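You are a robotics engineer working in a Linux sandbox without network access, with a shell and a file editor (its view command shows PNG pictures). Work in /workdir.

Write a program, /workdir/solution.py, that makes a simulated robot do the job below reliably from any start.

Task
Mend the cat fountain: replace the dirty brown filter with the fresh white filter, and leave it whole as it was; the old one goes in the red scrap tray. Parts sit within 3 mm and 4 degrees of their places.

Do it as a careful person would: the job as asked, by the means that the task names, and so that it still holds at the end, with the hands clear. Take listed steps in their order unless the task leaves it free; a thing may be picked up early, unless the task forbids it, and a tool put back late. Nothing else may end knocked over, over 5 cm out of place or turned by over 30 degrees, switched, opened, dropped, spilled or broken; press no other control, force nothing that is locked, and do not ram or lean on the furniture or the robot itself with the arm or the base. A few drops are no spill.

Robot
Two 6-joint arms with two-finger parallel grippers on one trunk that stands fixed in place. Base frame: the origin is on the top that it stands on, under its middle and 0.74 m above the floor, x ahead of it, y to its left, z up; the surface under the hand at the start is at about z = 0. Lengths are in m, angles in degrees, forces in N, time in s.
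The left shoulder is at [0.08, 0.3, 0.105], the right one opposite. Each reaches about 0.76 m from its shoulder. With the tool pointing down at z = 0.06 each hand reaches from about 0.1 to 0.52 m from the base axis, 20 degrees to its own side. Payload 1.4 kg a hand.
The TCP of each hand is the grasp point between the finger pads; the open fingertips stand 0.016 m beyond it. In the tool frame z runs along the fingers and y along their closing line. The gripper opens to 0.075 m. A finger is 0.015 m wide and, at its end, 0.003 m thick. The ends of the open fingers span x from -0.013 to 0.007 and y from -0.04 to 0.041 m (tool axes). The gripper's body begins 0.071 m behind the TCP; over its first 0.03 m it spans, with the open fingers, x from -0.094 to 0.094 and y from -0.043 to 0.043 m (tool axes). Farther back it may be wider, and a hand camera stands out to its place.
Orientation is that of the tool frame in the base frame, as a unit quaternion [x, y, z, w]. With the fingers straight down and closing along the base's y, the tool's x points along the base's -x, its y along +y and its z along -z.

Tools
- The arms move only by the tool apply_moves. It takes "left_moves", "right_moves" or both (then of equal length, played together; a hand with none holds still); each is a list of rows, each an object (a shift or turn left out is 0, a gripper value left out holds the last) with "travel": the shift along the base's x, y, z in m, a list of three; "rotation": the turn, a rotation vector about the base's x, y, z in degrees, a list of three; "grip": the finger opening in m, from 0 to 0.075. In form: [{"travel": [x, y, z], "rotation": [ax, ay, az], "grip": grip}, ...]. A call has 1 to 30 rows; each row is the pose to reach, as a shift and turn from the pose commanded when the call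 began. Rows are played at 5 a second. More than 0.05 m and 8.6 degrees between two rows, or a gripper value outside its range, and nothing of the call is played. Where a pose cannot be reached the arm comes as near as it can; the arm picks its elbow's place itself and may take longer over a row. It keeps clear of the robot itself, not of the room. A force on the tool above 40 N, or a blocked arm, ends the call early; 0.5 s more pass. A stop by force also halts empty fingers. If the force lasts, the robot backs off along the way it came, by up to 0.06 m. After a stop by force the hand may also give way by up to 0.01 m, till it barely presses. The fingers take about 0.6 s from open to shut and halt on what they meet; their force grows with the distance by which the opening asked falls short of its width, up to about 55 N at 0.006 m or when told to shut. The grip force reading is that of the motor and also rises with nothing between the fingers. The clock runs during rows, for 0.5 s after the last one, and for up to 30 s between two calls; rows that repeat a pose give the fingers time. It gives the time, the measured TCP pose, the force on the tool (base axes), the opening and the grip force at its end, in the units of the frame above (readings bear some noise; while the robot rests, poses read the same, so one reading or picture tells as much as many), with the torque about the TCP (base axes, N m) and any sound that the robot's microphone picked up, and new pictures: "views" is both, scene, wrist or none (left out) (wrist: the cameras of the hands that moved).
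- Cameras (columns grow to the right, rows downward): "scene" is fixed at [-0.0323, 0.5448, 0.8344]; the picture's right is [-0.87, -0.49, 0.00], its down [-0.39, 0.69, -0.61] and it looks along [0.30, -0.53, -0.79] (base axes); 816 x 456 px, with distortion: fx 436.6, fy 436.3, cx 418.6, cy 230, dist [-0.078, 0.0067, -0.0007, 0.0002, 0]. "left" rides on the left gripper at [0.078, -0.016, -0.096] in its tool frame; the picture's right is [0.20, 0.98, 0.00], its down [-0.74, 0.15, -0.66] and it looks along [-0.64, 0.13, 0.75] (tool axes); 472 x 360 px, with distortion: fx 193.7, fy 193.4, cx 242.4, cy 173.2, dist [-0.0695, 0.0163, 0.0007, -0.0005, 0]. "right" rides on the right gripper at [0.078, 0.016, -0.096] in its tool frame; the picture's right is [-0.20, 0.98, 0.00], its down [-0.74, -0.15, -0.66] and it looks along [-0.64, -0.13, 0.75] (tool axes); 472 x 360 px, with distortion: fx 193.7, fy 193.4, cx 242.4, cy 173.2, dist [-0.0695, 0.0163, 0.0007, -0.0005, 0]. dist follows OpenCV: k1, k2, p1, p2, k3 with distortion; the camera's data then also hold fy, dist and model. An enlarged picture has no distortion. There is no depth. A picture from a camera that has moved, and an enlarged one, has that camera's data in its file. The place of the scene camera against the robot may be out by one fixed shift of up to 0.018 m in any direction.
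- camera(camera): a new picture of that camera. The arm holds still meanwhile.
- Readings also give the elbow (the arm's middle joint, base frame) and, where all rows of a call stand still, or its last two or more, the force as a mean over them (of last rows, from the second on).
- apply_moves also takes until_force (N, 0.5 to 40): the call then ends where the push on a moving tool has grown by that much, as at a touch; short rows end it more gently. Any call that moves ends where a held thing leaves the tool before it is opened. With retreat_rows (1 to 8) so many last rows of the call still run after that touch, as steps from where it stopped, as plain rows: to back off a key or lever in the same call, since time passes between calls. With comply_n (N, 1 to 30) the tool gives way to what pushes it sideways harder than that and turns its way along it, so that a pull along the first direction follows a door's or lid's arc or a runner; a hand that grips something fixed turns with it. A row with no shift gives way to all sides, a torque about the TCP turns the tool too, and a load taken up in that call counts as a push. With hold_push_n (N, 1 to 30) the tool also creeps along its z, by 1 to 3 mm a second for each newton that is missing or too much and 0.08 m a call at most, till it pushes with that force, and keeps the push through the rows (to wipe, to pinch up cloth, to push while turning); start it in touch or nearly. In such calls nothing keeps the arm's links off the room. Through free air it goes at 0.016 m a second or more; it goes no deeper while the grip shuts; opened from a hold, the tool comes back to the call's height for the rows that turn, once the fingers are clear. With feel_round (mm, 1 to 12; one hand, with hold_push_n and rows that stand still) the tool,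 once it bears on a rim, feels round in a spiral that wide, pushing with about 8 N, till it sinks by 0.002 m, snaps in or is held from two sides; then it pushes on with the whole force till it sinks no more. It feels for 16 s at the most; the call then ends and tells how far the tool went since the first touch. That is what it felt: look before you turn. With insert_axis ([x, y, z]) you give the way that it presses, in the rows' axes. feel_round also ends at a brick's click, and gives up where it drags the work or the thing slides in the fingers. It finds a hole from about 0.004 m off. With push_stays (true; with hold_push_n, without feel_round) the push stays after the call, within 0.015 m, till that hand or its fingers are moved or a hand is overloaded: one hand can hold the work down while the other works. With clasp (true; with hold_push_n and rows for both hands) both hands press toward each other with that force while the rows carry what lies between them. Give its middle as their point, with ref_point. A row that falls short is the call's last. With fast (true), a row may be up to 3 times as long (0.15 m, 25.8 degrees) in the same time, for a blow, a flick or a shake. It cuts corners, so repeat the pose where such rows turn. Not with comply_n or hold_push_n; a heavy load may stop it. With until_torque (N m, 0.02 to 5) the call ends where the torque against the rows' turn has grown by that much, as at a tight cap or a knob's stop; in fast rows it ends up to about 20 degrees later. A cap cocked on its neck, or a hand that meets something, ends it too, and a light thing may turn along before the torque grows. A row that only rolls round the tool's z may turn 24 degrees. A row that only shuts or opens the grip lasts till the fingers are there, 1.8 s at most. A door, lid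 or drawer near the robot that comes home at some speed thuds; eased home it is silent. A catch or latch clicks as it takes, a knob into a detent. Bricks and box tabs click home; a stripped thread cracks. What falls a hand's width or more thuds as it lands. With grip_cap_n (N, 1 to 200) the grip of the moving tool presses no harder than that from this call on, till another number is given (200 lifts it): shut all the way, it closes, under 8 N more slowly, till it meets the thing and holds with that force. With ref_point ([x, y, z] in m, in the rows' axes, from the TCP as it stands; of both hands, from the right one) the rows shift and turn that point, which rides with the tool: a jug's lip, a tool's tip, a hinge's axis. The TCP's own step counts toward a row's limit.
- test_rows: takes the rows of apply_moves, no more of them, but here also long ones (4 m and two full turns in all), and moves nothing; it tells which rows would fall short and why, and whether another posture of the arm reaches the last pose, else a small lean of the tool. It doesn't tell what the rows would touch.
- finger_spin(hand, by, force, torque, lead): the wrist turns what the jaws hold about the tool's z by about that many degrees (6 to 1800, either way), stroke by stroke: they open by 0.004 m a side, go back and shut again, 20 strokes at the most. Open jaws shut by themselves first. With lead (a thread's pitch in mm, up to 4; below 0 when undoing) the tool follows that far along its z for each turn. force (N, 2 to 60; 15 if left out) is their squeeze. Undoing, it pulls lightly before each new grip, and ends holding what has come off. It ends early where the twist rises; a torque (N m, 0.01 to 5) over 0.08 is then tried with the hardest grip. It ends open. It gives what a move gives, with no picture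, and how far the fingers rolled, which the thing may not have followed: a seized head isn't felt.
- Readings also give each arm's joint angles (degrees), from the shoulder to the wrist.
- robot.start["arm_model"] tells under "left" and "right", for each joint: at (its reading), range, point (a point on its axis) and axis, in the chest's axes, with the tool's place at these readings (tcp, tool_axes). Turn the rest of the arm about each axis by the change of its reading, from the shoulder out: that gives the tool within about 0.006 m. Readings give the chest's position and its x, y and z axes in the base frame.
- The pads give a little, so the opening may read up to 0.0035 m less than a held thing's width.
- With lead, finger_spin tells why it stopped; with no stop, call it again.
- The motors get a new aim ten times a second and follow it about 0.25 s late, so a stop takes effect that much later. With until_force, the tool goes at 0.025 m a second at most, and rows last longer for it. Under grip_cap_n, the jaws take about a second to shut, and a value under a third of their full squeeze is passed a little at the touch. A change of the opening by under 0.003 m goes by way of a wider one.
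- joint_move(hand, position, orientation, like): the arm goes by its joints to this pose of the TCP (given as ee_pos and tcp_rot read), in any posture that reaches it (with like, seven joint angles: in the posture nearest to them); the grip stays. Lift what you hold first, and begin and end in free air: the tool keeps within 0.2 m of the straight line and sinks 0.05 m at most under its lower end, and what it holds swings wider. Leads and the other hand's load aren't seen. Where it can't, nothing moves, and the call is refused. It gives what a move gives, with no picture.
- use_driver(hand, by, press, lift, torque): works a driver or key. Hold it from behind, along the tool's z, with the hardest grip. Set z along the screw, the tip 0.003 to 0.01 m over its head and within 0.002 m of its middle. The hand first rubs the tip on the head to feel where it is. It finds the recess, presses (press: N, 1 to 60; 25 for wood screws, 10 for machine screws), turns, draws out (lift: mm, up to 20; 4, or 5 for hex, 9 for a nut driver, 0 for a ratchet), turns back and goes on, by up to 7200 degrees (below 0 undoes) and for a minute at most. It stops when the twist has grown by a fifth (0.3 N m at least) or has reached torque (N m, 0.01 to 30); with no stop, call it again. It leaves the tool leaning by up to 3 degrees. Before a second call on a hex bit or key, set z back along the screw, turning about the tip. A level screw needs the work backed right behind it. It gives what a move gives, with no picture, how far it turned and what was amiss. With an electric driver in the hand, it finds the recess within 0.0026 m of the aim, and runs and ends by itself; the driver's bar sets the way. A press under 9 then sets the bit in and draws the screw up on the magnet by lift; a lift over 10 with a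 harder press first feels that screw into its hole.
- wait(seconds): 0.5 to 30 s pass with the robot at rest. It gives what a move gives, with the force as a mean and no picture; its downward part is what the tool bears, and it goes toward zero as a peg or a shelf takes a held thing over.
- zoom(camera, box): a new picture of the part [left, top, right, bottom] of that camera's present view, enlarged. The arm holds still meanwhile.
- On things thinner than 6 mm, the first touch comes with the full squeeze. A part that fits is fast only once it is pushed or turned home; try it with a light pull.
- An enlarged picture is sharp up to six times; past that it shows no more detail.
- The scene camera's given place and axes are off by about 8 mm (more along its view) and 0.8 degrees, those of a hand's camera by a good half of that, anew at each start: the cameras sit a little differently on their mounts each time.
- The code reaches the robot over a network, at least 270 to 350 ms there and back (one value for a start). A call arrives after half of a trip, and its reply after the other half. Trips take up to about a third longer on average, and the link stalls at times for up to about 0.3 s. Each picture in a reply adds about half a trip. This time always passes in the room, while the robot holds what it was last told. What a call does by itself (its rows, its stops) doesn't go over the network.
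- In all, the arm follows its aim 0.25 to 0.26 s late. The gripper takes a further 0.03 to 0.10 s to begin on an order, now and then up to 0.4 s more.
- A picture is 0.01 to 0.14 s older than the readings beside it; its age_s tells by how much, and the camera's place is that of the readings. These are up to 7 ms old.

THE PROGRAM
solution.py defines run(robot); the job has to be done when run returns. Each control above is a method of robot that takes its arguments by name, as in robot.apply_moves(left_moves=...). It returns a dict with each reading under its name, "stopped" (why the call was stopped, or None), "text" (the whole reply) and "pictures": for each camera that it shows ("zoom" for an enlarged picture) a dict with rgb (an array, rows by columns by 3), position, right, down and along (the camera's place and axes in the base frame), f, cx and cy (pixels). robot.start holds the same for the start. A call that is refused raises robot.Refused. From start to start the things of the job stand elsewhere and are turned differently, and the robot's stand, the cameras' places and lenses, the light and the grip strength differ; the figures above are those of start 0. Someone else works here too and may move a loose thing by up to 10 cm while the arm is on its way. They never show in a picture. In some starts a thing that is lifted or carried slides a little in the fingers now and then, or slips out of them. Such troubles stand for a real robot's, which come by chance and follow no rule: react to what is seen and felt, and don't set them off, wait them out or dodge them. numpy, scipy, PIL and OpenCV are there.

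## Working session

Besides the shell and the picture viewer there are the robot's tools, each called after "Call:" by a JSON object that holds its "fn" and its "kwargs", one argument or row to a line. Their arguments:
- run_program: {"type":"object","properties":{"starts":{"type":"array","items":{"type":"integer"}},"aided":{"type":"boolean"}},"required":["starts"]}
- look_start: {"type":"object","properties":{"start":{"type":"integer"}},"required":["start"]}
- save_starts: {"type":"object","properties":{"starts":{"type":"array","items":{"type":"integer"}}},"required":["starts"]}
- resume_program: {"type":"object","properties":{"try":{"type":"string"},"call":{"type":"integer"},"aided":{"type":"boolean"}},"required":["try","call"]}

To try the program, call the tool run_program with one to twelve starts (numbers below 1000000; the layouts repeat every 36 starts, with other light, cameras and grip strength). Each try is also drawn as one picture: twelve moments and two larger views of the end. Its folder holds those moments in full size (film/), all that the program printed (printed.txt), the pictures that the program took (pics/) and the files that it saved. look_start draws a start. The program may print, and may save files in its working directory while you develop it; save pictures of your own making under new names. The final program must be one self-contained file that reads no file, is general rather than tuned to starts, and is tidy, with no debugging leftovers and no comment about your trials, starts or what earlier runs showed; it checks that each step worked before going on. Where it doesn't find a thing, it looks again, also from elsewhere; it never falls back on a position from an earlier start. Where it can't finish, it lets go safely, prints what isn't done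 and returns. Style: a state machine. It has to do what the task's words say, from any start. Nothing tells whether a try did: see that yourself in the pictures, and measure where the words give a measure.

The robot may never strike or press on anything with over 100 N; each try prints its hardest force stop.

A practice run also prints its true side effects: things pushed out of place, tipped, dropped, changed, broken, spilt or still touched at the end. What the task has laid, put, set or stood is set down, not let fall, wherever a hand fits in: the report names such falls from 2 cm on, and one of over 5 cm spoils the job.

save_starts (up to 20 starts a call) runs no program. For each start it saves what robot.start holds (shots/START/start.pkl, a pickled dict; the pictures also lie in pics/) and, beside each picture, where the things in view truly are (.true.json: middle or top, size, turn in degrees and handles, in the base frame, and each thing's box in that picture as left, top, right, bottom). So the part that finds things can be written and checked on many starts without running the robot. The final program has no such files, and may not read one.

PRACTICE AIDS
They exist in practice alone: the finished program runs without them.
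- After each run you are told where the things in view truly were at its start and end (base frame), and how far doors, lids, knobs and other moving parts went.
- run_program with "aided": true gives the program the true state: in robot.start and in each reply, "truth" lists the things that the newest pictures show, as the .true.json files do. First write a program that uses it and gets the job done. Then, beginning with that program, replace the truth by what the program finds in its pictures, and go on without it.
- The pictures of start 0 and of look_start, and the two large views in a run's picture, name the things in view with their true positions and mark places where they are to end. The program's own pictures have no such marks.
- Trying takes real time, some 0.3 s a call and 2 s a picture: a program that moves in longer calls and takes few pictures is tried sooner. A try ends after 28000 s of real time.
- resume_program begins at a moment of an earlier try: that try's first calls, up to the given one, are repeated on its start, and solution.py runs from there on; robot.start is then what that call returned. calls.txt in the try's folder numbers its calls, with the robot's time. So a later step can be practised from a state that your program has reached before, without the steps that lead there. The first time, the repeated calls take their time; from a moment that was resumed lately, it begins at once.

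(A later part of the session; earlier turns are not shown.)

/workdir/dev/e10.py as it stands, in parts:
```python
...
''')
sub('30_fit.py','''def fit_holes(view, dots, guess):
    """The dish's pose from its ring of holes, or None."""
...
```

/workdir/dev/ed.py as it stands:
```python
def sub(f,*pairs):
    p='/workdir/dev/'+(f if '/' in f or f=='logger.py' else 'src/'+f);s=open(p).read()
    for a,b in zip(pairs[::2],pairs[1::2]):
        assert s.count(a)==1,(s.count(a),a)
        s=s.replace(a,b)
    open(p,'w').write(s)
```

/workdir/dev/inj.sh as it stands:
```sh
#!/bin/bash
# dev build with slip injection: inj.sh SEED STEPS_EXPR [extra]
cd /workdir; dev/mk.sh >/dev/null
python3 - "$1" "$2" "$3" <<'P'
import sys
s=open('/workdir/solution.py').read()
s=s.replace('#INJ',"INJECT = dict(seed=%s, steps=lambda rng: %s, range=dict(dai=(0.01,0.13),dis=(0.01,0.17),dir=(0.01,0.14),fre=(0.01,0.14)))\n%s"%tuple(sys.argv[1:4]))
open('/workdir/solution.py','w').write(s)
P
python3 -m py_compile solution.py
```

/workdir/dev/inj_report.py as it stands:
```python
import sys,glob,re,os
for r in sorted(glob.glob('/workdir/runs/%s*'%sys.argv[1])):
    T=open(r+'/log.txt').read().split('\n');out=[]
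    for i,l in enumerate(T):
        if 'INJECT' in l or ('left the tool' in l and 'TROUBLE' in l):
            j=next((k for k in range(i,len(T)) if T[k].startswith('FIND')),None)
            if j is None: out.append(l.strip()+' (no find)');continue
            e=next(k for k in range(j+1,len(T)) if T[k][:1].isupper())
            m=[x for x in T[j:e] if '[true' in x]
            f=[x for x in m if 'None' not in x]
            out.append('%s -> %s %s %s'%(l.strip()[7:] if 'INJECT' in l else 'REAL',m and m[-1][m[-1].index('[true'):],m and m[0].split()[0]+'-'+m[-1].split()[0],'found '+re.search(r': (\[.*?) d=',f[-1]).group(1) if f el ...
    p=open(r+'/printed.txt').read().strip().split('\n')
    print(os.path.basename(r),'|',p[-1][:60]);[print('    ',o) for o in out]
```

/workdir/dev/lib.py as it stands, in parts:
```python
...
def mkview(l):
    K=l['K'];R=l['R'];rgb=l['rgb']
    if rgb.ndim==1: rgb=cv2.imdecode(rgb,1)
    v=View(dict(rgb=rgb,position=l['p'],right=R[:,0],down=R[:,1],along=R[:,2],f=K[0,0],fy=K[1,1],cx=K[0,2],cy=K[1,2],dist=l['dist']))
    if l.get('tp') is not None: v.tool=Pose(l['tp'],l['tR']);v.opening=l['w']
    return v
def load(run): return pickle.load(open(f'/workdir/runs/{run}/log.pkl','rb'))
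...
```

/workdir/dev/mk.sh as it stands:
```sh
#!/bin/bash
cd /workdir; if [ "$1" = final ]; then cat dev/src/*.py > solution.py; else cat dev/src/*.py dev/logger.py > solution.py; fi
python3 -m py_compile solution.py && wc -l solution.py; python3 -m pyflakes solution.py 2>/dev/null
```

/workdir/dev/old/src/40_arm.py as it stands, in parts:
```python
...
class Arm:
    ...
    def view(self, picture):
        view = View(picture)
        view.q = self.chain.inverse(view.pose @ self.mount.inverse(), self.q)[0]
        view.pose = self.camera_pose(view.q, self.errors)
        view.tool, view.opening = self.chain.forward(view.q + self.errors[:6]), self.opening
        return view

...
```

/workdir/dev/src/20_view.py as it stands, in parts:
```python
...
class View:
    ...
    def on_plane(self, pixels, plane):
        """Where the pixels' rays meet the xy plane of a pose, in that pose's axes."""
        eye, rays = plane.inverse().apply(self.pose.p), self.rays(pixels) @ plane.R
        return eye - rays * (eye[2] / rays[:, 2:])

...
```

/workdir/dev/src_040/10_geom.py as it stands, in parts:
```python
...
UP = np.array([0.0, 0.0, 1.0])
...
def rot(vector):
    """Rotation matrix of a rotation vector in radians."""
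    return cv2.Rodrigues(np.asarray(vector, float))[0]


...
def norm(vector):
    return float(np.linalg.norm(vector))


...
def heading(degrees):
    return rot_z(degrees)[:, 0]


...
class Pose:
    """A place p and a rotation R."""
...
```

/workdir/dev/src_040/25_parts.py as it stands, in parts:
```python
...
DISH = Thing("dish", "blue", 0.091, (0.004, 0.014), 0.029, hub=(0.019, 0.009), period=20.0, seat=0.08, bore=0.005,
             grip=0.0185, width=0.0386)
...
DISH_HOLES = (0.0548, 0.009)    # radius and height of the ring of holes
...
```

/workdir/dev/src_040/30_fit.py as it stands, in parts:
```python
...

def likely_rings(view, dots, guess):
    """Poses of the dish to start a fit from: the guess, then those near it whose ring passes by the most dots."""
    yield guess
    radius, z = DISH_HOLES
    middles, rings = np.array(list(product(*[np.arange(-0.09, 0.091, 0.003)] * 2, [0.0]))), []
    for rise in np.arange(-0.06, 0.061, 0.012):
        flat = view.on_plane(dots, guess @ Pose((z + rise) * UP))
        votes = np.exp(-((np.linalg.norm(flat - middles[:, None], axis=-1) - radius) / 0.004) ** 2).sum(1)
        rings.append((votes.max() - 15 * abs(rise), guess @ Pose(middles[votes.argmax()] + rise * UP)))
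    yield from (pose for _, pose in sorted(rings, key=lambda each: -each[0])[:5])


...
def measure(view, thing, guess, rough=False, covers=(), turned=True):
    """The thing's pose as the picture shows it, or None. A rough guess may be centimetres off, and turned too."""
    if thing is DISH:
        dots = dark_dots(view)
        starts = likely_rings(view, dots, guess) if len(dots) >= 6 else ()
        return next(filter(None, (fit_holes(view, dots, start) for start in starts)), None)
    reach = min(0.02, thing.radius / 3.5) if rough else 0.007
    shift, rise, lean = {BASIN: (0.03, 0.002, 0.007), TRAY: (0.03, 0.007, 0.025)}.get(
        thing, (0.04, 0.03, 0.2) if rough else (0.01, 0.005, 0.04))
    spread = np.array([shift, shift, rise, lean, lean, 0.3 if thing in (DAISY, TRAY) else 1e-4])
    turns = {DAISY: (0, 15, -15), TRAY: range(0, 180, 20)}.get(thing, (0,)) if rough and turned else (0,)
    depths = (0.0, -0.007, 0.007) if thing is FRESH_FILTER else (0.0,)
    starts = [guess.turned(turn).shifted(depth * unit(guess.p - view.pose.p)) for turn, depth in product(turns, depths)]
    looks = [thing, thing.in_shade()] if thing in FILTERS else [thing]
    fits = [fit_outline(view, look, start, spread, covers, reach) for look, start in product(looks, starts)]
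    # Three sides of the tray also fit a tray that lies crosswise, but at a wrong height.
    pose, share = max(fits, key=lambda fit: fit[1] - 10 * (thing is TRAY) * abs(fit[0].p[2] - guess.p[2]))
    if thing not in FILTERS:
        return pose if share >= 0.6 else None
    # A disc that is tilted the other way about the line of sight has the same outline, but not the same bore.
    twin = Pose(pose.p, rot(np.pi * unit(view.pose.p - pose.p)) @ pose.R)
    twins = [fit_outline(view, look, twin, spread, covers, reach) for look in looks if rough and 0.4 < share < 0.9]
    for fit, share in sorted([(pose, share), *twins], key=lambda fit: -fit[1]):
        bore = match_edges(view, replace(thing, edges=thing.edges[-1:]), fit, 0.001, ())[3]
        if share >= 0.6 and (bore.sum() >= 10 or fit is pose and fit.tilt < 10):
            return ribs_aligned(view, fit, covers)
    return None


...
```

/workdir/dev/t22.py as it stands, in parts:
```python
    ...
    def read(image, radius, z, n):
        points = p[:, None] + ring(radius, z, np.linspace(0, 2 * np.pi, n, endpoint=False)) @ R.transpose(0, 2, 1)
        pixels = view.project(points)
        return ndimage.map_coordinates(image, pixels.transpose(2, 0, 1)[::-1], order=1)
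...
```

View /workdir/dev/a.jpg

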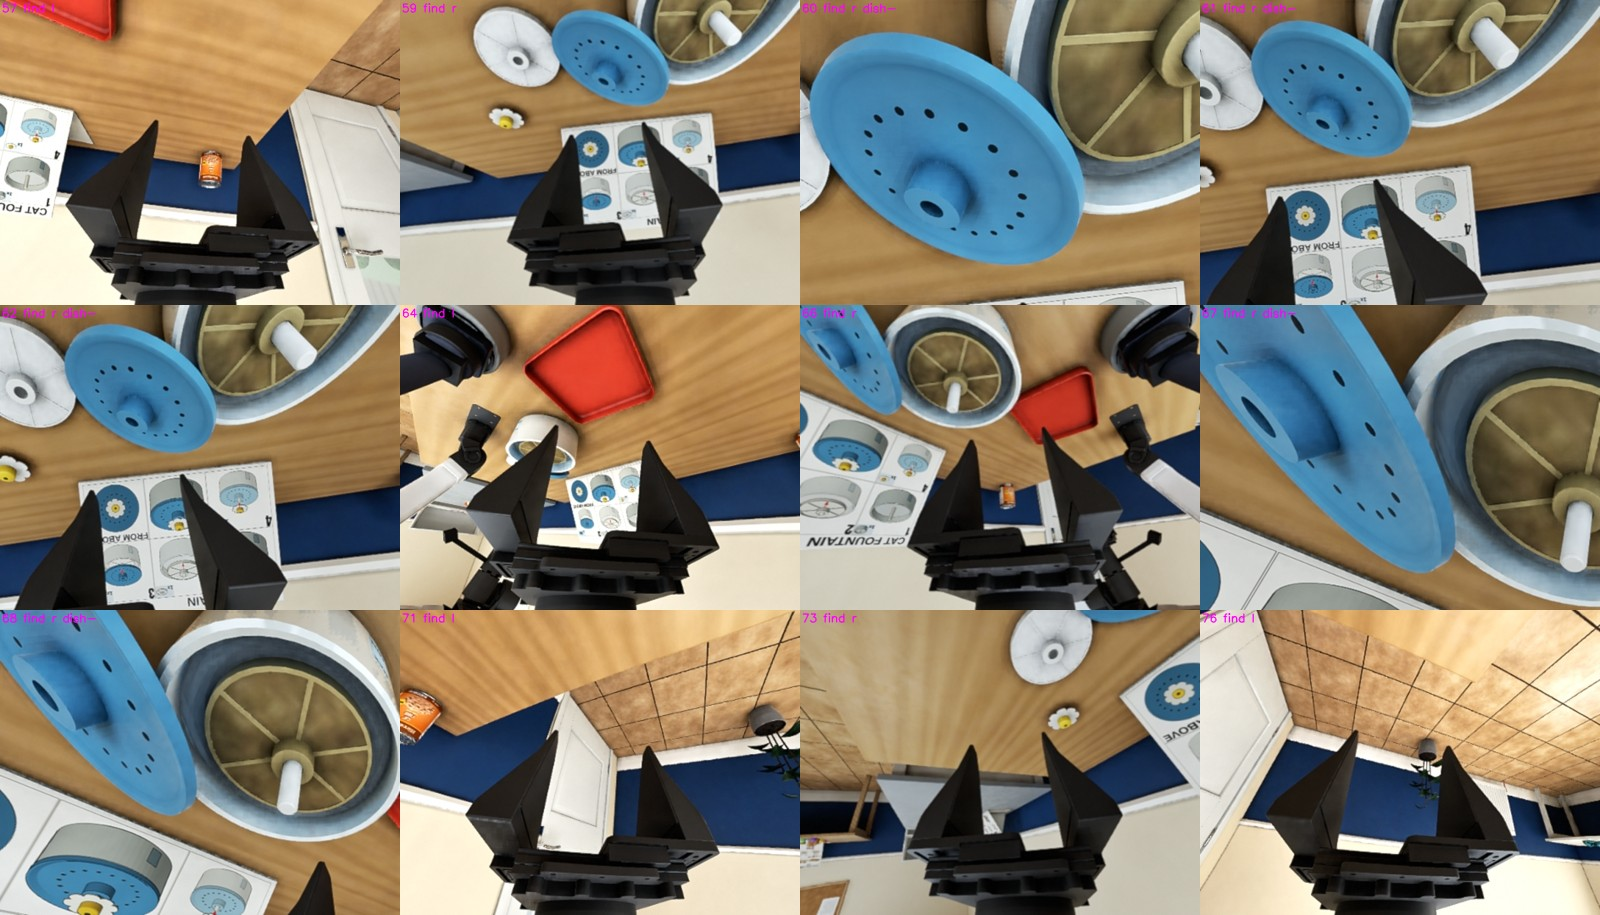

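```bash
cd /workdir/dev; python3 - <<'P'
from ed import sub
sub('30_fit.py', '''def likely_rings(view, dots, guess):
    """Poses of the dish to start a fit from: the guess, then those near it whose ring passes by the most dots."""
    yield guess
    radius, z = DISH_HOLES
    middles, rings = np.array(list(product(*[np.arange(-0.09, 0.091, 0.003)] * 2, [0.0]))), []
    for rise in np.arange(-0.06, 0.061, 0.012):
        flat = view.on_plane(dots, guess @ Pose((z + rise) * UP))
        votes = np.exp(-((np.linalg.norm(flat - middles[:, None], axis=-1) - radius) / 0.004) ** 2).sum(1)
        rings.append((votes.max() - 15 * abs(rise), guess @ Pose(middles[votes.argmax()] + rise * UP)))
    yield from (pose for _, pose in sorted(rings, key=lambda each: -each[0])[:5])
''', '''def likely_rings(view, dots, guess, rough):
    """Poses of the dish to start a fit from: the guess, then those near it whose ring passes by the most dots,
    and for a rough guess also such as are tilted against it."""
    yield guess
    radius, z = DISH_HOLES
    middles = np.array(list(product(*[np.arange(-0.09, 0.091, 0.003)] * 2, [0.0])))
    for tilt in (0.0, 0.5, 0.9) if rough else (0.0,):
        rings = []
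        for direction, rise in product(range(0, 360, 30) if tilt else (0,), np.arange(-0.06, 0.061, 0.012)):
            plane = Pose(guess.p, guess.R @ rot(tilt * heading(direction))) @ Pose(rise * UP)
            flat = view.on_plane(dots, plane @ Pose(z * UP))
            votes = np.exp(-((np.linalg.norm(flat - middles[:, None], axis=-1) - radius) / 0.004) ** 2).sum(1)
            rings.append((votes.max() - 15 * abs(rise), plane @ Pose(middles[votes.argmax()])))
        yield from (pose for _, pose in sorted(rings, key=lambda each: -each[0])[:5])
''', "likely_rings(view, dots, guess) if", "likely_rings(view, dots, guess, rough) if")
P
cat src/20_view.py | sed -n 1,100p; nproc
cat > dishtest.py <<'P'
exec(open('/workdir/dev/lib.py').read())
from multiprocessing import Pool
cv2.setNumThreads(1)
def job(run):
    out=[]
    try: L=load(run)
    except Exception: return out
    for n,l in enumerate(L):
        for f in l.get('fits',[]):
            if f['name']=='dish' and f['rough'] and f['pose'] is None:
                v=mkview(l);t0=time.process_time()
                p=measure(v,DISH,Pose(*f['guess']),True)
                t=l['truth'].get('blue fountain dish') if l.get('truth') else None
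                out.append((run,n,l['tag'],p and (p.p,p.tilt),t and (t['centre'],t['tilt']),time.process_time()-t0))
    return out
runs=[os.path.basename(os.path.dirname(r)) for r in sorted(glob.glob('/workdir/runs/0[2-4]*/log.pkl'))]
with Pool(os.cpu_count()) as P: R=sum(P.map(job,runs,1),[])
print(len(R),'failed rough fits; time max %.2f mean %.2f'%(max(r[-1] for r in R),np.mean([r[-1] for r in R])))
for run,n,tag,p,t,dt in R:
    if p: print(run,tag,p[0]*1e3,'tilt %.0f'%p[1],'| true',t and (np.array(t[0])*1e3,t[1]))
P
OMP_NUM_THREADS=1 python3 dishtest.py
```

```text
# ---------------------------------------------------------------- pictures

class View:
    """A picture with the pose and the lens of its camera."""

    def __init__(self, picture):
        self.rgb = np.asarray(picture["rgb"]).astype(np.float32)
        axes = np.array([picture["right"], picture["down"], picture["along"]]).T
        self.pose = Pose(picture["position"], Rotation.from_matrix(axes).as_matrix())
        self.f = picture["f"]
        self.K = np.array([[self.f, 0, picture["cx"]], [0, picture.get("fy", self.f), picture["cy"]], [0, 0, 1.0]])
        self.dist = np.array(picture.get("dist", np.zeros(5)), float)
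        self.size = np.array(self.rgb.shape[1::-1])
        self.channels, self.masks = colours(self.rgb)

    def project(self, points):
        """Pixels of points; those far outside the field of view land far outside the picture."""
        c = (points - self.pose.p) @ self.pose.R
        x, y = (c[..., i] / np.maximum(c[..., 2], 1e-4) for i in (0, 1))
        r2 = np.minimum(x * x + y * y, 4.0)
        k1, k2, p1, p2, k3 = self.dist
        gain = 1 + r2 * (k1 + r2 * (k2 + r2 * k3))
        xs, ys = np.clip(x, -2, 2), np.clip(y, -2, 2)
        u = x * gain + 2 * p1 * xs * ys + p2 * (r2 + 2 * xs * xs)
        v = y * gain + 2 * p2 * xs * ys + p1 * (r2 + 2 * ys * ys)
        return np.stack([self.K[0, 0] * u + self.K[0, 2], self.K[1, 1] * v + self.K[1, 2]], -1)

    def rays(self, pixels):
        flat = cv2.undistortPoints(np.array(pixels, float).reshape(-1, 1, 2), self.K, self.dist).reshape(-1, 2)
        return np.c_[flat, np.ones(len(flat))] @ self.pose.R.T

    def on_plane(self, pixels, plane):
        """Where the pixels' rays meet the xy plane of a pose, in that pose's axes."""
        eye, rays = plane.inverse().apply(self.pose.p), self.rays(pixels) @ plane.R
        return eye - rays * (eye[2] / rays[:, 2:])

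    def inside(self, pixels, margin=1.0):
        return ((pixels >= margin) & (pixels <= self.size - 1 - margin)).all(-1)

    def scale(self, point):
        """Pixels to a metre at the point."""
        return self.f / max((point - self.pose.p) @ self.pose.R[:, 2], 0.02)

    def shows(self, points, covers=(), beside=0.0):
        """Which points are in the picture and behind no cover, with no gripper at their pixels (or so far beside)."""
        pixels = self.project(points)
        shown = self.inside(pixels, 4) & (sample(self.masks["gripper"], pixels + beside) < 0.5)
        for cover in covers:
            shown &= ~cover.hides(points, self.pose.p)
        return shown


@dataclass
class Cover:
    """A cylinder round a pose's z axis that hides what lies behind it."""
    pose: Pose
    radius: float
    low: float
    high: float

    def hides(self, points, eye):
        points, eye = self.pose.inverse().apply(points), self.pose.inverse().apply(eye)
        rays = eye - points
        ends = np.sort((np.array([self.low, self.high]) - points[..., 2:]) / (rays[..., 2:] + 1e-9))
        first, last = np.maximum(ends[..., 0], 0.0), np.minimum(ends[..., 1], 1.0)
        points, rays = points[..., :2], rays[..., :2]
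        nearest = np.clip(-(points * rays).sum(-1) / ((rays ** 2).sum(-1) + 1e-12), first, last)
        return (last > first) & (np.linalg.norm(points + nearest[..., None] * rays, axis=-1) < self.radius)


def colours(rgb):
    """For each colour, a picture in which things of that colour are bright, and a mask of where they are.
    The dirty filter is a little greener than the wood; red is clipped so that shading in the tray makes no edges."""
    r, g, b = cv2.split(rgb)
    hue, saturation, value = cv2.split(cv2.cvtColor(cv2.blur(rgb, (3, 3)) / 255, cv2.COLOR_RGB2HSV))
    warm = (hue > 20) & (hue < 52) & (saturation > 0.28) & (saturation < 0.78) & (value > 0.22)
    wood_hue = float(np.percentile(hue[warm], 35)) if warm.any() else 33.0
    channels = {"light": g, "white": np.minimum(r, b), "blue": b - r, "yellow": np.minimum(r, g) - b,
                "green": 2 * (g - r), "red": 2 * np.clip(r - 1.7 * g, 0, 18),
                "brown": np.minimum(1.5 * (g - b), 40 + 4 * (g - b - wood_hue / 60 * (r - b)))}
    black = ((rgb.max(2) < 62) & (np.ptp(rgb, axis=2) < 16)).astype(np.uint8)
    black = cv2.morphologyEx(black, cv2.MORPH_OPEN, np.ones((3, 3), np.uint8))
    masks = {"warm": warm,
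             "wood": warm & (hue <= wood_hue + 4),
             "brown": warm & (hue > wood_hue + 4),
             "white": (saturation < 0.24) & (value > 0.36),
             "yellow": (hue > 37) & (hue < 62) & (saturation > 0.68) & (value > 0.25),
             "green": (hue > 90) & (hue < 150) & (saturation > 0.2) & (value > 0.25),
             "blue": (hue > 180) & (hue < 213) & (saturation > 0.28) & (value > 0.27),
             "red": (np.abs(wrap(hue)) < 16) & (saturation > 0.5) & (value > 0.18),
             "gripper": cv2.dilate(black, np.ones((7, 7), np.uint8))}
    return channels, {name: mask.astype(np.float32) for name, mask in masks.items()}


def sample(image, pixels):
    """The image's values at a list or a grid of pixels."""
    x, y = (np.atleast_2d(np.clip(pixels[..., i], -9999, 9999)).astype(np.float32) for i in (0, 1))
    return cv2.remap(image, x, y, cv2.INTER_LINEAR, borderMode=cv2.BORDER_REPLICATE).reshape(pixels.shape[:-1])
2
267 failed rough fits; time max 5.33 mean 1.38
041_start7 47 find [ 205.4 -164.9   44.7] tilt 34 | true (array([ 197., -173.,   59.]), 34)
042_start1 47 find [290.4  63.8  94.9] tilt 25 | true (array([293.,  62., 105.]), 26)
042_start1 48 find [290.5  63.7  94.9] tilt 25 | true (array([293.,  62., 105.]), 26)
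042_start1 49 find [290.4  63.7  94.9] tilt 25 | true (array([293.,  62., 105.]), 26)
042_start4 52 find [228.9 -84.2  94. ] tilt 25 | true (array([233., -85., 105.]), 26)
042_start4 54 find [228.9 -84.2  94. ] tilt 25 | true (array([233., -85., 105.]), 26)
042_start4 61 find [228.3 -89.3  85.1] tilt 25 | true (array([233., -85., 105.]), 26)
042_start5 47 find [ 210.4 -232.7   42.1] tilt 28 | true (array([ 214., -231.,   51.]), 29)
042_start6 52 find [ 245.6 -121.2   93.7] tilt 25 | true (array([ 242., -128.,  105.]), 26)
042_start6 53 find [ 245.6 -121.3   93.5] tilt 25 | true (array([ 242., -128.,  105.]), 26)
042_start6 55 find [ 245.5 -121.3   93.6] tilt 25 | true (array([ 242., -128.,  105.]), 26)
042_start6 60 find [ 244.1 -123.4   86.3] tilt 24 | true (array([ 242., -128.,  105.]), 26)
042_start8 60 find [ 288.3 -288.3   47.1] tilt 34 | true (array([ 279., -294.,   59.]), 35)
042_start8 61 find [ 288.2 -288.5   46.8] tilt 34 | true (array([ 279., -294.,   59.]), 35)
042_start8 62 find [ 288.2 -288.6   46.8] tilt 34 | true (array([ 279., -294.,   59.]), 35)
042_start8 87 find [ 288.3 -288.5   47.1] tilt 34 | true (array([ 279., -294.,   59.]), 35)
042_start8 88 find [ 288.2 -288.6   46.8] tilt 34 | true (array([ 279., -294.,   59.]), 35)
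042_start8 89 find [ 288.1 -288.7   46.9] tilt 34 | true (array([ 279., -294.,   59.]), 35)
042_start8 114 find [ 288.2 -289.1   46.8] tilt 34 | true (array([ 279., -294.,   59.]), 35)
042_start8 115 find [ 288.1 -289.2   46.7] tilt 34 | true (array([ 279., -294.,   59.]), 35)
042_start8 116 find [ 288.1 -289.3   46.6] tilt 34 | true (array([ 279., -294.,   59.]), 35)
042_start8 141 find [ 288.  -288.6   47.1] tilt 34 | true (array([ 279., -294.,   59.]), 35)
042_start8 142 find [ 288.  -288.7   46.9] tilt 34 | true (array([ 279., -294.,   59.]), 35)
042_start8 143 find [ 288.  -288.8   46.8] tilt 34 | true (array([ 279., -294.,   59.]), 35)
042_start9 54 find [ 252.1 -203.1   44.3] tilt 33 | true (array([ 247., -200.,   59.]), 34)
042_start9 61 find [ 253.4 -195.5   47.7] tilt 35 | true (array([ 247., -200.,   59.]), 34)
042_start9 62 find [ 253.4 -195.5   47.7] tilt 35 | true (array([ 247., -200.,   59.]), 34)
042_start9 63 find [ 253.4 -195.5   47.8] tilt 35 | true (array([ 247., -200.,   59.]), 34)
```

```bash
cd /workdir/dev; diff -r src src_040 | grep -c '^[<>]'; grep -n 'likely_rings' src/*.py; ./inj.sh 11 "[5]" "INJECT['stop']=1; MOST_TROUBLES=4; INJECT['range'].update(dis=(0.085,0.15))"; grep -n '^INJECT' ../solution.py
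```

```text
43
src/30_fit.py:98:def likely_rings(view, dots, guess, rough):
src/30_fit.py:154:        starts = likely_rings(view, dots, guess, rough) if len(dots) >= 6 else ()
1738:INJECT = None; STOP_AT = -1
1739:INJECT = dict(seed=11, steps=lambda rng: [5], range=dict(dai=(0.01,0.13),dis=(0.01,0.17),dir=(0.01,0.14),fre=(0.01,0.14)))
1740:INJECT['stop']=1; MOST_TROUBLES=4; INJECT['range'].update(dis=(0.085,0.15))
```

Call:
{"fn": "run_program", "kwargs": {
  "starts": [8,9,12,13,14,15,16,18],
  "aided": true
}}

```text
start 8: the program ran to its end; ended at 356 s after 207 calls; force stops 0; side effects: none; picture: runs/043_start8/film.png
truly, at the start (base frame, m): fountain basin middle [0.219, -0.166, 0.063], turned -100.0 degrees; fresh white filter middle [0.245, -0.423, 0.013], turned 38.0 degrees; blue fountain dish middle [0.219, -0.166, 0.095], turned -100.0 degrees; daisy spout middle [0.219, -0.166, 0.13], turned -100.0 degrees; scrap tray top [0.18, 0.071, 0.004], turned -105.0 degrees; leaflet middle [0.582, -0.255, 0.133], turned -96.0 degrees; can of pet food middle [0.65, 0.38, 0.055], turned -82.0 degrees; red scrap tray middle [0.18, 0.071, 0.013], turned -105.0 degrees
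truly, at the end (base frame, m): fountain basin middle [0.219, -0.166, 0.063], turned -100.0 degrees; fresh white filter middle [0.245, -0.432, 0.013], turned 34.0 degrees; blue fountain dish middle [0.097, -0.608, 0.015], turned 160.0 degrees; daisy spout middle [0.374, -0.55, 0.018], turned -176.0 degrees; dirty brown filter middle [0.219, -0.166, 0.069], turned -100.0 degrees; scrap tray top [0.18, 0.071, 0.004], turned -105.0 degrees; red scrap tray middle [0.18, 0.071, 0.013], turned -105.0 degrees
CARRY: the dish slipped out of the fingers

start 9: the program ran to its end; ended at 334 s after 214 calls; force stops 0; side effects: none; picture: runs/043_start9/film.png
truly, at the start (base frame, m): fountain basin middle [0.28, -0.06, 0.063], turned -46.0 degrees; fresh white filter middle [0.264, -0.339, 0.013], turned 99.0 degrees; blue fountain dish middle [0.28, -0.06, 0.095], turned -46.0 degrees; daisy spout middle [0.28, -0.06, 0.13], turned -46.0 degrees; scrap tray top [0.265, 0.231, 0.004], turned -86.0 degrees; red scrap tray middle [0.265, 0.231, 0.013], turned -86.0 degrees; leaflet middle [0.587, -0.052, 0.133], turned -92.0 degrees; can of pet food middle [0.65, 0.53, 0.055], turned -82.0 degrees
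truly, at the end (base frame, m): fountain basin middle [0.28, -0.06, 0.063], turned -46.0 degrees; fresh white filter middle [0.264, -0.342, 0.013], turned 100.0 degrees; blue fountain dish middle [0.156, -0.583, 0.015], turned -126.0 degrees; daisy spout middle [0.332, -0.47, 0.018], turned -127.0 degrees; dirty brown filter middle [0.28, -0.06, 0.069], turned -46.0 degrees; scrap tray top [0.265, 0.231, 0.004], turned -86.0 degrees; red scrap tray middle [0.265, 0.231, 0.013], turned -86.0 degrees
CARRY: the dish slipped out of the fingers

start 12: the program ran to its end; ended at 331 s after 187 calls; force stops 0; side effects: none; picture: runs/043_start12/film.png
truly, at the start (base frame, m): fountain basin middle [0.2, 0.092, 0.063], turned -119.0 degrees; fresh white filter middle [0.168, -0.152, 0.013], turned 149.0 degrees; blue fountain dish middle [0.2, 0.092, 0.095], turned -119.0 degrees; daisy spout middle [0.2, 0.092, 0.13], turned -119.0 degrees; scrap tray top [0.251, 0.393, 0.004], turned -112.0 degrees; red scrap tray middle [0.251, 0.393, 0.013], turned -112.0 degrees; leaflet middle [0.535, 0.126, 0.133], turned -93.0 degrees
truly, at the end (base frame, m): fountain basin middle [0.2, 0.092, 0.063], turned -119.0 degrees; fresh white filter middle [0.168, -0.152, 0.013], turned 149.0 degrees; blue fountain dish middle [0.183, 0.668, 0.015], turned -4.0 degrees; daisy spout middle [0.326, 0.566, 0.018], turned -11.0 degrees; dirty brown filter middle [0.2, 0.092, 0.069], turned -119.0 degrees; scrap tray top [0.259, 0.417, 0.004], turned -104.0 degrees; red scrap tray middle [0.259, 0.417, 0.013], turned -104.0 degrees
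CARRY: the dish slipped out of the fingers

start 13: the program ran to its end; ended at 342 s after 207 calls; force stops 0; side effects: none; picture: runs/043_start13/film.png
truly, at the start (base frame, m): fountain basin middle [0.341, 0.009, 0.063], turned -59.0 degrees; fresh white filter middle [0.252, -0.223, 0.013], turned -69.0 degrees; blue fountain dish middle [0.341, 0.009, 0.095], turned -59.0 degrees; daisy spout middle [0.341, 0.009, 0.13], turned -59.0 degrees; scrap tray top [0.275, 0.26, 0.004], turned -102.0 degrees; red scrap tray middle [0.275, 0.26, 0.013], turned -102.0 degrees; leaflet middle [0.615, 0.083, 0.133], turned -87.0 degrees; can of pet food middle [0.65, 0.58, 0.055], turned -82.0 degrees
truly, at the end (base frame, m): fountain basin middle [0.341, 0.009, 0.063], turned -59.0 degrees; fresh white filter middle [0.252, -0.223, 0.013], turned -69.0 degrees; blue fountain dish middle [0.258, 0.535, 0.015], turned 25.0 degrees; daisy spout middle [0.06, 0.627, 0.018], turned 76.0 degrees; dirty brown filter middle [0.341, 0.009, 0.069], turned -59.0 degrees; scrap tray top [0.274, 0.261, 0.004], turned -102.0 degrees; red scrap tray middle [0.274, 0.261, 0.013], turned -102.0 degrees; can of pet food middle [0.65, 0.58, 0.055], turned -82.0 degrees
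CARRY: the dish slipped out of the fingers

start 14: the program ran to its end; ended at 323 s after 181 calls; force stops 0; side effects: none; picture: runs/043_start14/film.png
truly, at the start (base frame, m): fountain basin middle [0.236, 0.003, 0.063], turned -88.0 degrees; fresh white filter middle [0.295, -0.227, 0.013], turned -171.0 degrees; blue fountain dish middle [0.236, 0.003, 0.095], turned -88.0 degrees; daisy spout middle [0.236, 0.003, 0.13], turned -88.0 degrees; scrap tray top [0.4, 0.265, 0.004], turned -115.0 degrees; red scrap tray middle [0.4, 0.265, 0.013], turned -115.0 degrees; leaflet middle [0.523, -0.131, 0.133], turned -83.0 degrees; can of pet food middle [0.65, 0.58, 0.055], turned -82.0 degrees
truly, at the end (base frame, m): fountain basin middle [0.236, 0.003, 0.063], turned -88.0 degrees; fresh white filter middle [0.3, -0.249, 0.013], turned -172.0 degrees; blue fountain dish middle [0.335, -0.429, 0.015], turned -164.0 degrees; daisy spout middle [0.179, -0.476, 0.018], turned 166.0 degrees; dirty brown filter middle [0.236, 0.003, 0.069], turned -88.0 degrees; scrap tray top [0.4, 0.265, 0.004], turned -115.0 degrees; red scrap tray middle [0.4, 0.265, 0.013], turned -115.0 degrees; leaflet middle [0.523, -0.131, 0.133], turned -83.0 degrees
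CARRY: the right arm was stopped (stopped in row 30 (right hand): the held thing left the tool; the commanded pose is now the measured one)
CARRY: the dish slipped out of the fingers

start 15: the program ran to its end; ended at 333 s after 201 calls; force stops 0; side effects: none; picture: runs/043_start15/film.png
truly, at the start (base frame, m): fountain basin middle [0.269, -0.038, 0.063], turned -103.0 degrees; fresh white filter middle [0.274, -0.277, 0.013], turned -130.0 degrees; blue fountain dish middle [0.269, -0.038, 0.095], turned -103.0 degrees; daisy spout middle [0.269, -0.038, 0.13], turned -103.0 degrees; red scrap tray middle [0.295, 0.225, 0.013], turned -85.0 degrees; leaflet middle [0.568, -0.066, 0.133], turned -88.0 degrees; can of pet food middle [0.6, 0.53, 0.055], turned -82.0 degrees
truly, at the end (base frame, m): fountain basin middle [0.269, -0.038, 0.063], turned -103.0 degrees; fresh white filter middle [0.274, -0.277, 0.013], turned -130.0 degrees; blue fountain dish middle [0.275, -0.502, 0.015], turned 162.0 degrees; daisy spout middle [0.076, -0.579, 0.018], turned 120.0 degrees; dirty brown filter middle [0.269, -0.038, 0.069], turned -103.0 degrees; scrap tray top [0.295, 0.225, 0.004], turned -85.0 degrees; red scrap tray middle [0.295, 0.225, 0.013], turned -85.0 degrees
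CARRY: the dish slipped out of the fingers

start 16: the program ran to its end; ended at 325 s after 187 calls; force stops 0; side effects: none; picture: runs/043_start16/film.png
truly, at the start (base frame, m): fountain basin middle [0.331, -0.052, 0.063], turned -58.0 degrees; fresh white filter middle [0.363, -0.333, 0.013], turned 158.0 degrees; blue fountain dish middle [0.331, -0.052, 0.095], turned -58.0 degrees; daisy spout middle [0.331, -0.052, 0.13], turned -58.0 degrees; scrap tray top [0.332, 0.231, 0.004], turned -86.0 degrees; red scrap tray middle [0.332, 0.231, 0.013], turned -86.0 degrees; leaflet middle [0.592, -0.138, 0.133], turned -85.0 degrees; can of pet food middle [0.65, 0.53, 0.055], turned -82.0 degrees
truly, at the end (base frame, m): fountain basin middle [0.331, -0.052, 0.063], turned -58.0 degrees; fresh white filter middle [0.363, -0.333, 0.013], turned 158.0 degrees; blue fountain dish middle [0.258, -0.543, 0.015], turned -153.0 degrees; daisy spout middle [0.057, -0.588, 0.018], turned 171.0 degrees; dirty brown filter middle [0.331, -0.052, 0.069], turned -58.0 degrees; scrap tray top [0.332, 0.231, 0.004], turned -86.0 degrees; red scrap tray middle [0.332, 0.231, 0.013], turned -86.0 degrees
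CARRY: the dish slipped out of the fingers

start 18: the program ran to its end; ended at 371 s after 220 calls; force stops 0; side effects: none; picture: runs/043_start18/film.png
truly, at the start (base frame, m): fountain basin middle [0.299, 0.009, 0.063], turned -99.0 degrees; fresh white filter middle [0.411, -0.217, 0.013], turned -34.0 degrees; blue fountain dish middle [0.299, 0.009, 0.095], turned -99.0 degrees; daisy spout middle [0.299, 0.009, 0.13], turned -99.0 degrees; scrap tray top [0.268, 0.275, 0.004], turned -107.0 degrees; red scrap tray middle [0.268, 0.275, 0.013], turned -107.0 degrees; leaflet middle [0.618, -0.11, 0.133], turned -88.0 degrees; can of pet food middle [0.65, 0.58, 0.055], turned -82.0 degrees
truly, at the end (base frame, m): fountain basin middle [0.299, 0.009, 0.063], turned -99.0 degrees; fresh white filter middle [0.411, -0.217, 0.013], turned -34.0 degrees; blue fountain dish middle [0.202, 0.572, 0.015], turned 2.0 degrees; daisy spout middle [0.359, 0.436, 0.018], turned -24.0 degrees; dirty brown filter middle [0.299, 0.009, 0.069], turned -99.0 degrees; red scrap tray middle [0.268, 0.275, 0.013], turned -107.0 degrees; leaflet middle [0.618, -0.11, 0.133], turned -88.0 degrees; can of pet food middle [0.65, 0.58, 0.055], turned -82.0 degrees
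LIFT: the left arm was stopped (stopped in row 9 (left hand): the held thing left the tool; the commanded pose is now the measured one)
CARRY: the dish slipped out of the fingers
```

```bash
cd /workdir/dev; python3 inj_report.py 043; ./inj.sh 12 "[int(rng.choice([4,3,3,2]))]" "INJECT['stop']=1; MOST_TROUBLES=4; INJECT['range'].update(dir=(0.02,0.14),fre=(0.02,0.14),dis=(0.01,0.15))"
```

```text
043_start12 | CARRY: the dish slipped out of the fingers
     dish d=0.150 -> [true [267, 216] z -14 tilt 36 yaw -103.0] #44-#50 found [245.4 216.9  45.1] tilt 35.6 yaw 137.2
043_start13 | CARRY: the dish slipped out of the fingers
     dish d=0.139 -> [true [285, 205] z 17 tilt 4 yaw -46.0] #45-#49 found [291.7 204.8  31.4] tilt 4.8 yaw 93.1
043_start14 | CARRY: the dish slipped out of the fingers
     REAL -> [true [179, -476] z 0 tilt 0 yaw 166.0] #34-#36 found [ 163.7 -482.1   -3.4] tilt 2.2 yaw -105.1
     dish d=0.110 -> [true [264, -149] z -5 tilt 28 yaw -103.0] #47-#53 found [ 260.4 -150.5   54.2] tilt 28.1 yaw -101.8
043_start15 | CARRY: the dish slipped out of the fingers
     dish d=0.092 -> [true [265, -106] z 42 tilt 26 yaw -113.0] #49-#53 found [ 264.9 -102.1   93.8] tilt 25.2 yaw -91.7
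043_start16 | CARRY: the dish slipped out of the fingers
     dish d=0.118 -> [true [320, -119] z 40 tilt 26 yaw -66.0] #44-#56 found [ 324.8 -106.3   87.2] tilt 24.9 yaw -87.3
043_start18 | CARRY: the dish slipped out of the fingers
     REAL -> [true [300, 9] z 80 tilt 0 yaw -95.0] #43-#43 found [303.1   7.9  80.4] tilt 0.1 yaw 3.9
     dish d=0.149 -> [true [264, 184] z 13 tilt 6 yaw -89.0] #54-#58 found [265.3 189.3  29.8] tilt 7.0 yaw 110.5
043_start8 | CARRY: the dish slipped out of the fingers
     dish d=0.117 -> [true [280, -295] z -25 tilt 35 yaw -121.0] #52-#60 found [ 288.9 -289.1   47.1] tilt 34.0 yaw -95.5
043_start9 | CARRY: the dish slipped out of the fingers
     dish d=0.128 -> [true [244, -200] z -25 tilt 34 yaw -49.0] #48-#58 found [ 249.5 -202.2   43.9] tilt 33.0 yaw -135.5
```

Call:
{"fn": "run_program", "kwargs": {
  "starts": [19,20,21,22,23,24,25,26,27,28],
  "aided": true
}}

```text
start 19: the program ran to its end; ended at 620 s after 374 calls; force stops 0; side effects: none; picture: runs/044_start19/film.png
truly, at the start (base frame, m): fountain basin middle [0.289, 0.001, 0.063], turned -94.0 degrees; fresh white filter middle [0.238, -0.227, 0.013], turned -124.0 degrees; blue fountain dish middle [0.289, 0.001, 0.095], turned -94.0 degrees; daisy spout middle [0.289, 0.001, 0.13], turned -94.0 degrees; scrap tray top [0.302, 0.226, 0.004], turned -98.0 degrees; red scrap tray middle [0.302, 0.226, 0.013], turned -98.0 degrees; leaflet middle [0.519, 0.068, 0.133], turned -90.0 degrees; can of pet food middle [0.6, 0.63, 0.055], turned -82.0 degrees
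truly, at the end (base frame, m): fountain basin middle [0.289, 0.001, 0.063], turned -94.0 degrees; fresh white filter middle [0.29, 0.001, 0.069], turned -37.0 degrees; blue fountain dish middle [0.296, 0.489, 0.015], turned 0.0 degrees; daisy spout middle [0.12, -0.557, 0.018], turned 136.0 degrees; dirty brown filter middle [0.302, 0.227, 0.017], turned -55.0 degrees; scrap tray top [0.302, 0.226, 0.004], turned -98.0 degrees; red scrap tray middle [0.302, 0.226, 0.013], turned -98.0 degrees; leaflet middle [0.519, 0.068, 0.133], turned -90.0 degrees
CARRY: the fresh filter slipped out of the fingers

start 20: the program ran to its end; ended at 497 s after 301 calls; force stops 0; side effects: none; picture: runs/044_start20/film.png
truly, at the start (base frame, m): fountain basin middle [0.318, -0.077, 0.063], turned -107.0 degrees; fresh white filter middle [0.333, -0.327, 0.013], turned -39.0 degrees; blue fountain dish middle [0.318, -0.077, 0.095], turned -107.0 degrees; daisy spout middle [0.318, -0.077, 0.13], turned -107.0 degrees; scrap tray top [0.329, 0.294, 0.004], turned -90.0 degrees; red scrap tray middle [0.329, 0.294, 0.013], turned -90.0 degrees; leaflet middle [0.607, 0.063, 0.133], turned -92.0 degrees; can of pet food middle [0.65, 0.58, 0.055], turned -82.0 degrees
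truly, at the end (base frame, m): fountain basin middle [0.318, -0.077, 0.063], turned -107.0 degrees; fresh white filter middle [0.319, -0.078, 0.069], turned 10.0 degrees; blue fountain dish middle [0.258, -0.538, 0.015], turned 161.0 degrees; daisy spout middle [0.058, -0.591, 0.018], turned 123.0 degrees; dirty brown filter middle [0.328, 0.296, 0.017], turned -52.0 degrees; scrap tray top [0.329, 0.294, 0.004], turned -90.0 degrees; red scrap tray middle [0.329, 0.294, 0.013], turned -90.0 degrees; leaflet middle [0.607, 0.063, 0.133], turned -92.0 degrees
CARRY: the fresh filter slipped out of the fingers

start 21: the program ran to its end; ended at 517 s after 328 calls; force stops 0; side effects: none; picture: runs/044_start21/film.png
truly, at the start (base frame, m): fountain basin middle [0.252, 0.017, 0.063], turned -87.0 degrees; fresh white filter middle [0.325, -0.193, 0.013], turned -173.0 degrees; blue fountain dish middle [0.252, 0.017, 0.095], turned -87.0 degrees; daisy spout middle [0.252, 0.017, 0.13], turned -87.0 degrees; scrap tray top [0.241, 0.334, 0.004], turned -115.0 degrees; red scrap tray middle [0.241, 0.334, 0.013], turned -115.0 degrees; leaflet middle [0.554, -0.052, 0.133], turned -94.0 degrees; can of pet food middle [0.65, 0.63, 0.055], turned -82.0 degrees
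truly, at the end (base frame, m): fountain basin middle [0.252, 0.017, 0.063], turned -87.0 degrees; fresh white filter middle [0.252, 0.016, 0.069], turned -151.0 degrees; blue fountain dish middle [0.127, 0.595, 0.015], turned 50.0 degrees; daisy spout middle [0.329, 0.524, 0.018], turned 12.0 degrees; dirty brown filter middle [0.241, 0.334, 0.017], turned -6.0 degrees; scrap tray top [0.241, 0.334, 0.004], turned -115.0 degrees; red scrap tray middle [0.241, 0.334, 0.013], turned -115.0 degrees; leaflet middle [0.554, -0.052, 0.133], turned -94.0 degrees
GRASP: the fresh filter has moved
CARRY: the fresh filter slipped out of the fingers

start 22: the program ran to its end; ended at 569 s after 341 calls; force stops 0; side effects: none; picture: runs/044_start22/film.png
truly, at the start (base frame, m): fountain basin middle [0.236, 0.068, 0.063], turned -148.0 degrees; fresh white filter middle [0.226, -0.159, 0.013], turned -32.0 degrees; blue fountain dish middle [0.236, 0.068, 0.095], turned -148.0 degrees; daisy spout middle [0.236, 0.068, 0.13], turned -148.0 degrees; scrap tray top [0.373, 0.377, 0.004], turned -86.0 degrees; red scrap tray middle [0.373, 0.377, 0.013], turned -86.0 degrees; leaflet middle [0.598, 0.085, 0.133], turned -93.0 degrees
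truly, at the end (base frame, m): fountain basin middle [0.236, 0.068, 0.063], turned -148.0 degrees; fresh white filter middle [0.237, 0.067, 0.069], turned -30.0 degrees; blue fountain dish middle [0.172, 0.586, 0.015], turned -22.0 degrees; daisy spout middle [0.382, 0.585, 0.018], turned -50.0 degrees; dirty brown filter middle [0.371, 0.379, 0.017], turned -77.0 degrees; scrap tray top [0.373, 0.378, 0.004], turned -86.0 degrees; red scrap tray middle [0.373, 0.378, 0.013], turned -86.0 degrees; leaflet middle [0.598, 0.085, 0.133], turned -93.0 degrees
CARRY: the fresh filter slipped out of the fingers

start 23: the program ran to its end; ended at 546 s after 326 calls; force stops 0; side effects: none; picture: runs/044_start23/film.png
truly, at the start (base frame, m): fountain basin middle [0.219, 0.027, 0.063], turned -45.0 degrees; fresh white filter middle [0.27, -0.263, 0.013], turned -12.0 degrees; blue fountain dish middle [0.219, 0.027, 0.095], turned -45.0 degrees; daisy spout middle [0.219, 0.027, 0.13], turned -45.0 degrees; scrap tray top [0.331, 0.285, 0.004], turned -96.0 degrees; red scrap tray middle [0.331, 0.285, 0.013], turned -96.0 degrees; leaflet middle [0.556, 0.076, 0.133], turned -87.0 degrees; can of pet food middle [0.6, 0.63, 0.055], turned -82.0 degrees
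truly, at the end (base frame, m): fountain basin middle [0.219, 0.027, 0.063], turned -45.0 degrees; fresh white filter middle [0.219, 0.026, 0.069], turned 16.0 degrees; blue fountain dish middle [0.239, 0.546, 0.015], turned 72.0 degrees; daisy spout middle [0.097, 0.692, 0.018], turned 102.0 degrees; dirty brown filter middle [0.331, 0.287, 0.017], turned 15.0 degrees; scrap tray top [0.332, 0.285, 0.004], turned -96.0 degrees; red scrap tray middle [0.332, 0.285, 0.013], turned -96.0 degrees; leaflet middle [0.556, 0.076, 0.133], turned -87.0 degrees
CARRY: the fresh filter slipped out of the fingers

start 24: the program ran to its end; ended at 488 s after 310 calls; force stops 0; side effects: none; picture: runs/044_start24/film.png
truly, at the start (base frame, m): fountain basin middle [0.232, 0.041, 0.063], turned -84.0 degrees; fresh white filter middle [0.336, -0.231, 0.013], turned -88.0 degrees; blue fountain dish middle [0.232, 0.041, 0.095], turned -84.0 degrees; daisy spout middle [0.232, 0.041, 0.13], turned -84.0 degrees; scrap tray top [0.259, 0.334, 0.004], turned -113.0 degrees; red scrap tray middle [0.259, 0.334, 0.013], turned -113.0 degrees; leaflet middle [0.577, 0.019, 0.133], turned -81.0 degrees
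truly, at the end (base frame, m): fountain basin middle [0.232, 0.041, 0.063], turned -84.0 degrees; fresh white filter middle [0.336, -0.231, 0.013], turned -88.0 degrees; blue fountain dish middle [0.109, 0.596, 0.015], turned 54.0 degrees; daisy spout middle [0.297, 0.523, 0.018], turned 17.0 degrees; dirty brown filter middle [0.259, 0.334, 0.017], turned 23.0 degrees; scrap tray top [0.259, 0.334, 0.004], turned -113.0 degrees; red scrap tray middle [0.259, 0.334, 0.013], turned -113.0 degrees
CARRY: the dirty filter slipped out of the fingers
GRASP: the hand met something over the dirty filter

start 25: the program ran to its end; ended at 607 s after 359 calls; force stops 0; side effects: none; picture: runs/044_start25/film.png
truly, at the start (base frame, m): fountain basin middle [0.232, -0.036, 0.063], turned -121.0 degrees; fresh white filter middle [0.233, -0.311, 0.013], turned 73.0 degrees; blue fountain dish middle [0.232, -0.036, 0.095], turned -121.0 degrees; daisy spout middle [0.232, -0.036, 0.13], turned -121.0 degrees; scrap tray top [0.289, 0.228, 0.004], turned -117.0 degrees; red scrap tray middle [0.289, 0.228, 0.013], turned -117.0 degrees; leaflet middle [0.482, -0.131, 0.133], turned -94.0 degrees; can of pet food middle [0.55, 0.58, 0.055], turned -82.0 degrees
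truly, at the end (base frame, m): fountain basin middle [0.232, -0.036, 0.063], turned -121.0 degrees; blue fountain dish middle [0.233, -0.036, 0.095], turned -140.0 degrees; daisy spout middle [0.062, -0.594, 0.018], turned 118.0 degrees; dirty brown filter middle [0.289, 0.229, 0.017], turned -76.0 degrees; scrap tray top [0.289, 0.228, 0.004], turned -117.0 degrees; red scrap tray middle [0.289, 0.228, 0.013], turned -117.0 degrees; leaflet middle [0.482, -0.131, 0.133], turned -94.0 degrees
SET_DOWN: the right arm was stopped (stopped in row 1 (right hand): the held thing left the tool; the commanded pose is now the measured one)
CARRY: the dish slipped out of the fingers

start 26: the program ran to its end; ended at 597 s after 413 calls; force stops 0; side effects: none; picture: runs/044_start26/film.png
truly, at the start (base frame, m): fountain basin middle [0.264, 0.054, 0.063], turned -95.0 degrees; fresh white filter middle [0.318, -0.22, 0.013], turned -172.0 degrees; blue fountain dish middle [0.264, 0.054, 0.095], turned -95.0 degrees; daisy spout middle [0.264, 0.054, 0.13], turned -95.0 degrees; scrap tray top [0.235, 0.324, 0.004], turned -71.0 degrees; red scrap tray middle [0.235, 0.324, 0.013], turned -71.0 degrees; leaflet middle [0.577, 0.176, 0.133], turned -76.0 degrees; can of pet food middle [0.65, 0.63, 0.055], turned -82.0 degrees
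truly, at the end (base frame, m): fountain basin middle [0.264, 0.054, 0.063], turned -95.0 degrees; fresh white filter middle [0.265, 0.053, 0.069], turned -98.0 degrees; blue fountain dish middle [0.264, 0.053, 0.095], turned -55.0 degrees; daisy spout middle [0.37, 0.515, 0.018], turned -6.0 degrees; dirty brown filter middle [0.231, 0.325, 0.017], turned -11.0 degrees; scrap tray top [0.235, 0.325, 0.004], turned -72.0 degrees; red scrap tray middle [0.235, 0.325, 0.013], turned -72.0 degrees; leaflet middle [0.577, 0.176, 0.133], turned -76.0 degrees
CARRY: the dish slipped out of the fingers

start 27: the program ran to its end; ended at 511 s after 335 calls; force stops 0; side effects: none; picture: runs/044_start27/film.png
truly, at the start (base frame, m): fountain basin middle [0.265, -0.041, 0.063], turned -86.0 degrees; fresh white filter middle [0.303, -0.277, 0.013], turned -112.0 degrees; blue fountain dish middle [0.265, -0.041, 0.095], turned -86.0 degrees; daisy spout middle [0.265, -0.041, 0.13], turned -86.0 degrees; scrap tray top [0.279, 0.246, 0.004], turned -97.0 degrees; red scrap tray middle [0.279, 0.246, 0.013], turned -97.0 degrees; leaflet middle [0.596, -0.089, 0.133], turned -99.0 degrees; can of pet food middle [0.65, 0.58, 0.055], turned -82.0 degrees
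truly, at the end (base frame, m): fountain basin middle [0.265, -0.041, 0.063], turned -86.0 degrees; fresh white filter middle [0.303, -0.225, 0.013], turned 126.0 degrees; blue fountain dish middle [0.289, -0.501, 0.015], turned 180.0 degrees; daisy spout middle [0.09, -0.581, 0.018], turned 137.0 degrees; dirty brown filter middle [0.279, 0.247, 0.017], turned -41.0 degrees; scrap tray top [0.279, 0.246, 0.004], turned -97.0 degrees; red scrap tray middle [0.279, 0.246, 0.013], turned -97.0 degrees; leaflet middle [0.596, -0.089, 0.133], turned -99.0 degrees
CARRY: the fresh filter slipped out of the fingers
GRASP: the fingers missed the fresh filter
GRASP: the fingers missed the fresh filter
GRASP: the fingers missed the fresh filter
GRASP: the fingers missed the fresh filter
Not done: fresh filter onto the pipe; dish onto the pipe; daisy onto the pipe

start 28: the program ran to its end; ended at 729 s after 432 calls; force stops 0; side effects: none; picture: runs/044_start28/film.png
truly, at the start (base frame, m): fountain basin middle [0.245, 0.063, 0.063], turned -82.0 degrees; fresh white filter middle [0.228, -0.143, 0.013], turned -12.0 degrees; blue fountain dish middle [0.245, 0.063, 0.095], turned -82.0 degrees; daisy spout middle [0.245, 0.063, 0.13], turned -82.0 degrees; scrap tray top [0.283, 0.281, 0.004], turned -87.0 degrees; red scrap tray middle [0.283, 0.281, 0.013], turned -87.0 degrees; leaflet middle [0.539, 0.157, 0.133], turned -97.0 degrees; can of pet food middle [0.65, 0.63, 0.055], turned -82.0 degrees
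truly, at the end (base frame, m): fountain basin middle [0.245, 0.063, 0.063], turned -82.0 degrees; fresh white filter middle [0.245, 0.062, 0.069], turned 95.0 degrees; blue fountain dish middle [0.147, 0.599, 0.015], turned 44.0 degrees; daisy spout middle [0.322, -0.288, 0.018], turned 13.0 degrees; dirty brown filter middle [0.284, 0.279, 0.017], turned -36.0 degrees; scrap tray top [0.283, 0.279, 0.004], turned -88.0 degrees; red scrap tray middle [0.283, 0.279, 0.013], turned -88.0 degrees; leaflet middle [0.539, 0.157, 0.133], turned -97.0 degrees
SET_DOWN: the left arm was stopped (stopped in row 1 (left hand): the held thing left the tool; the commanded pose is now the measured one)
CARRY: the fresh filter slipped out of the fingers
```

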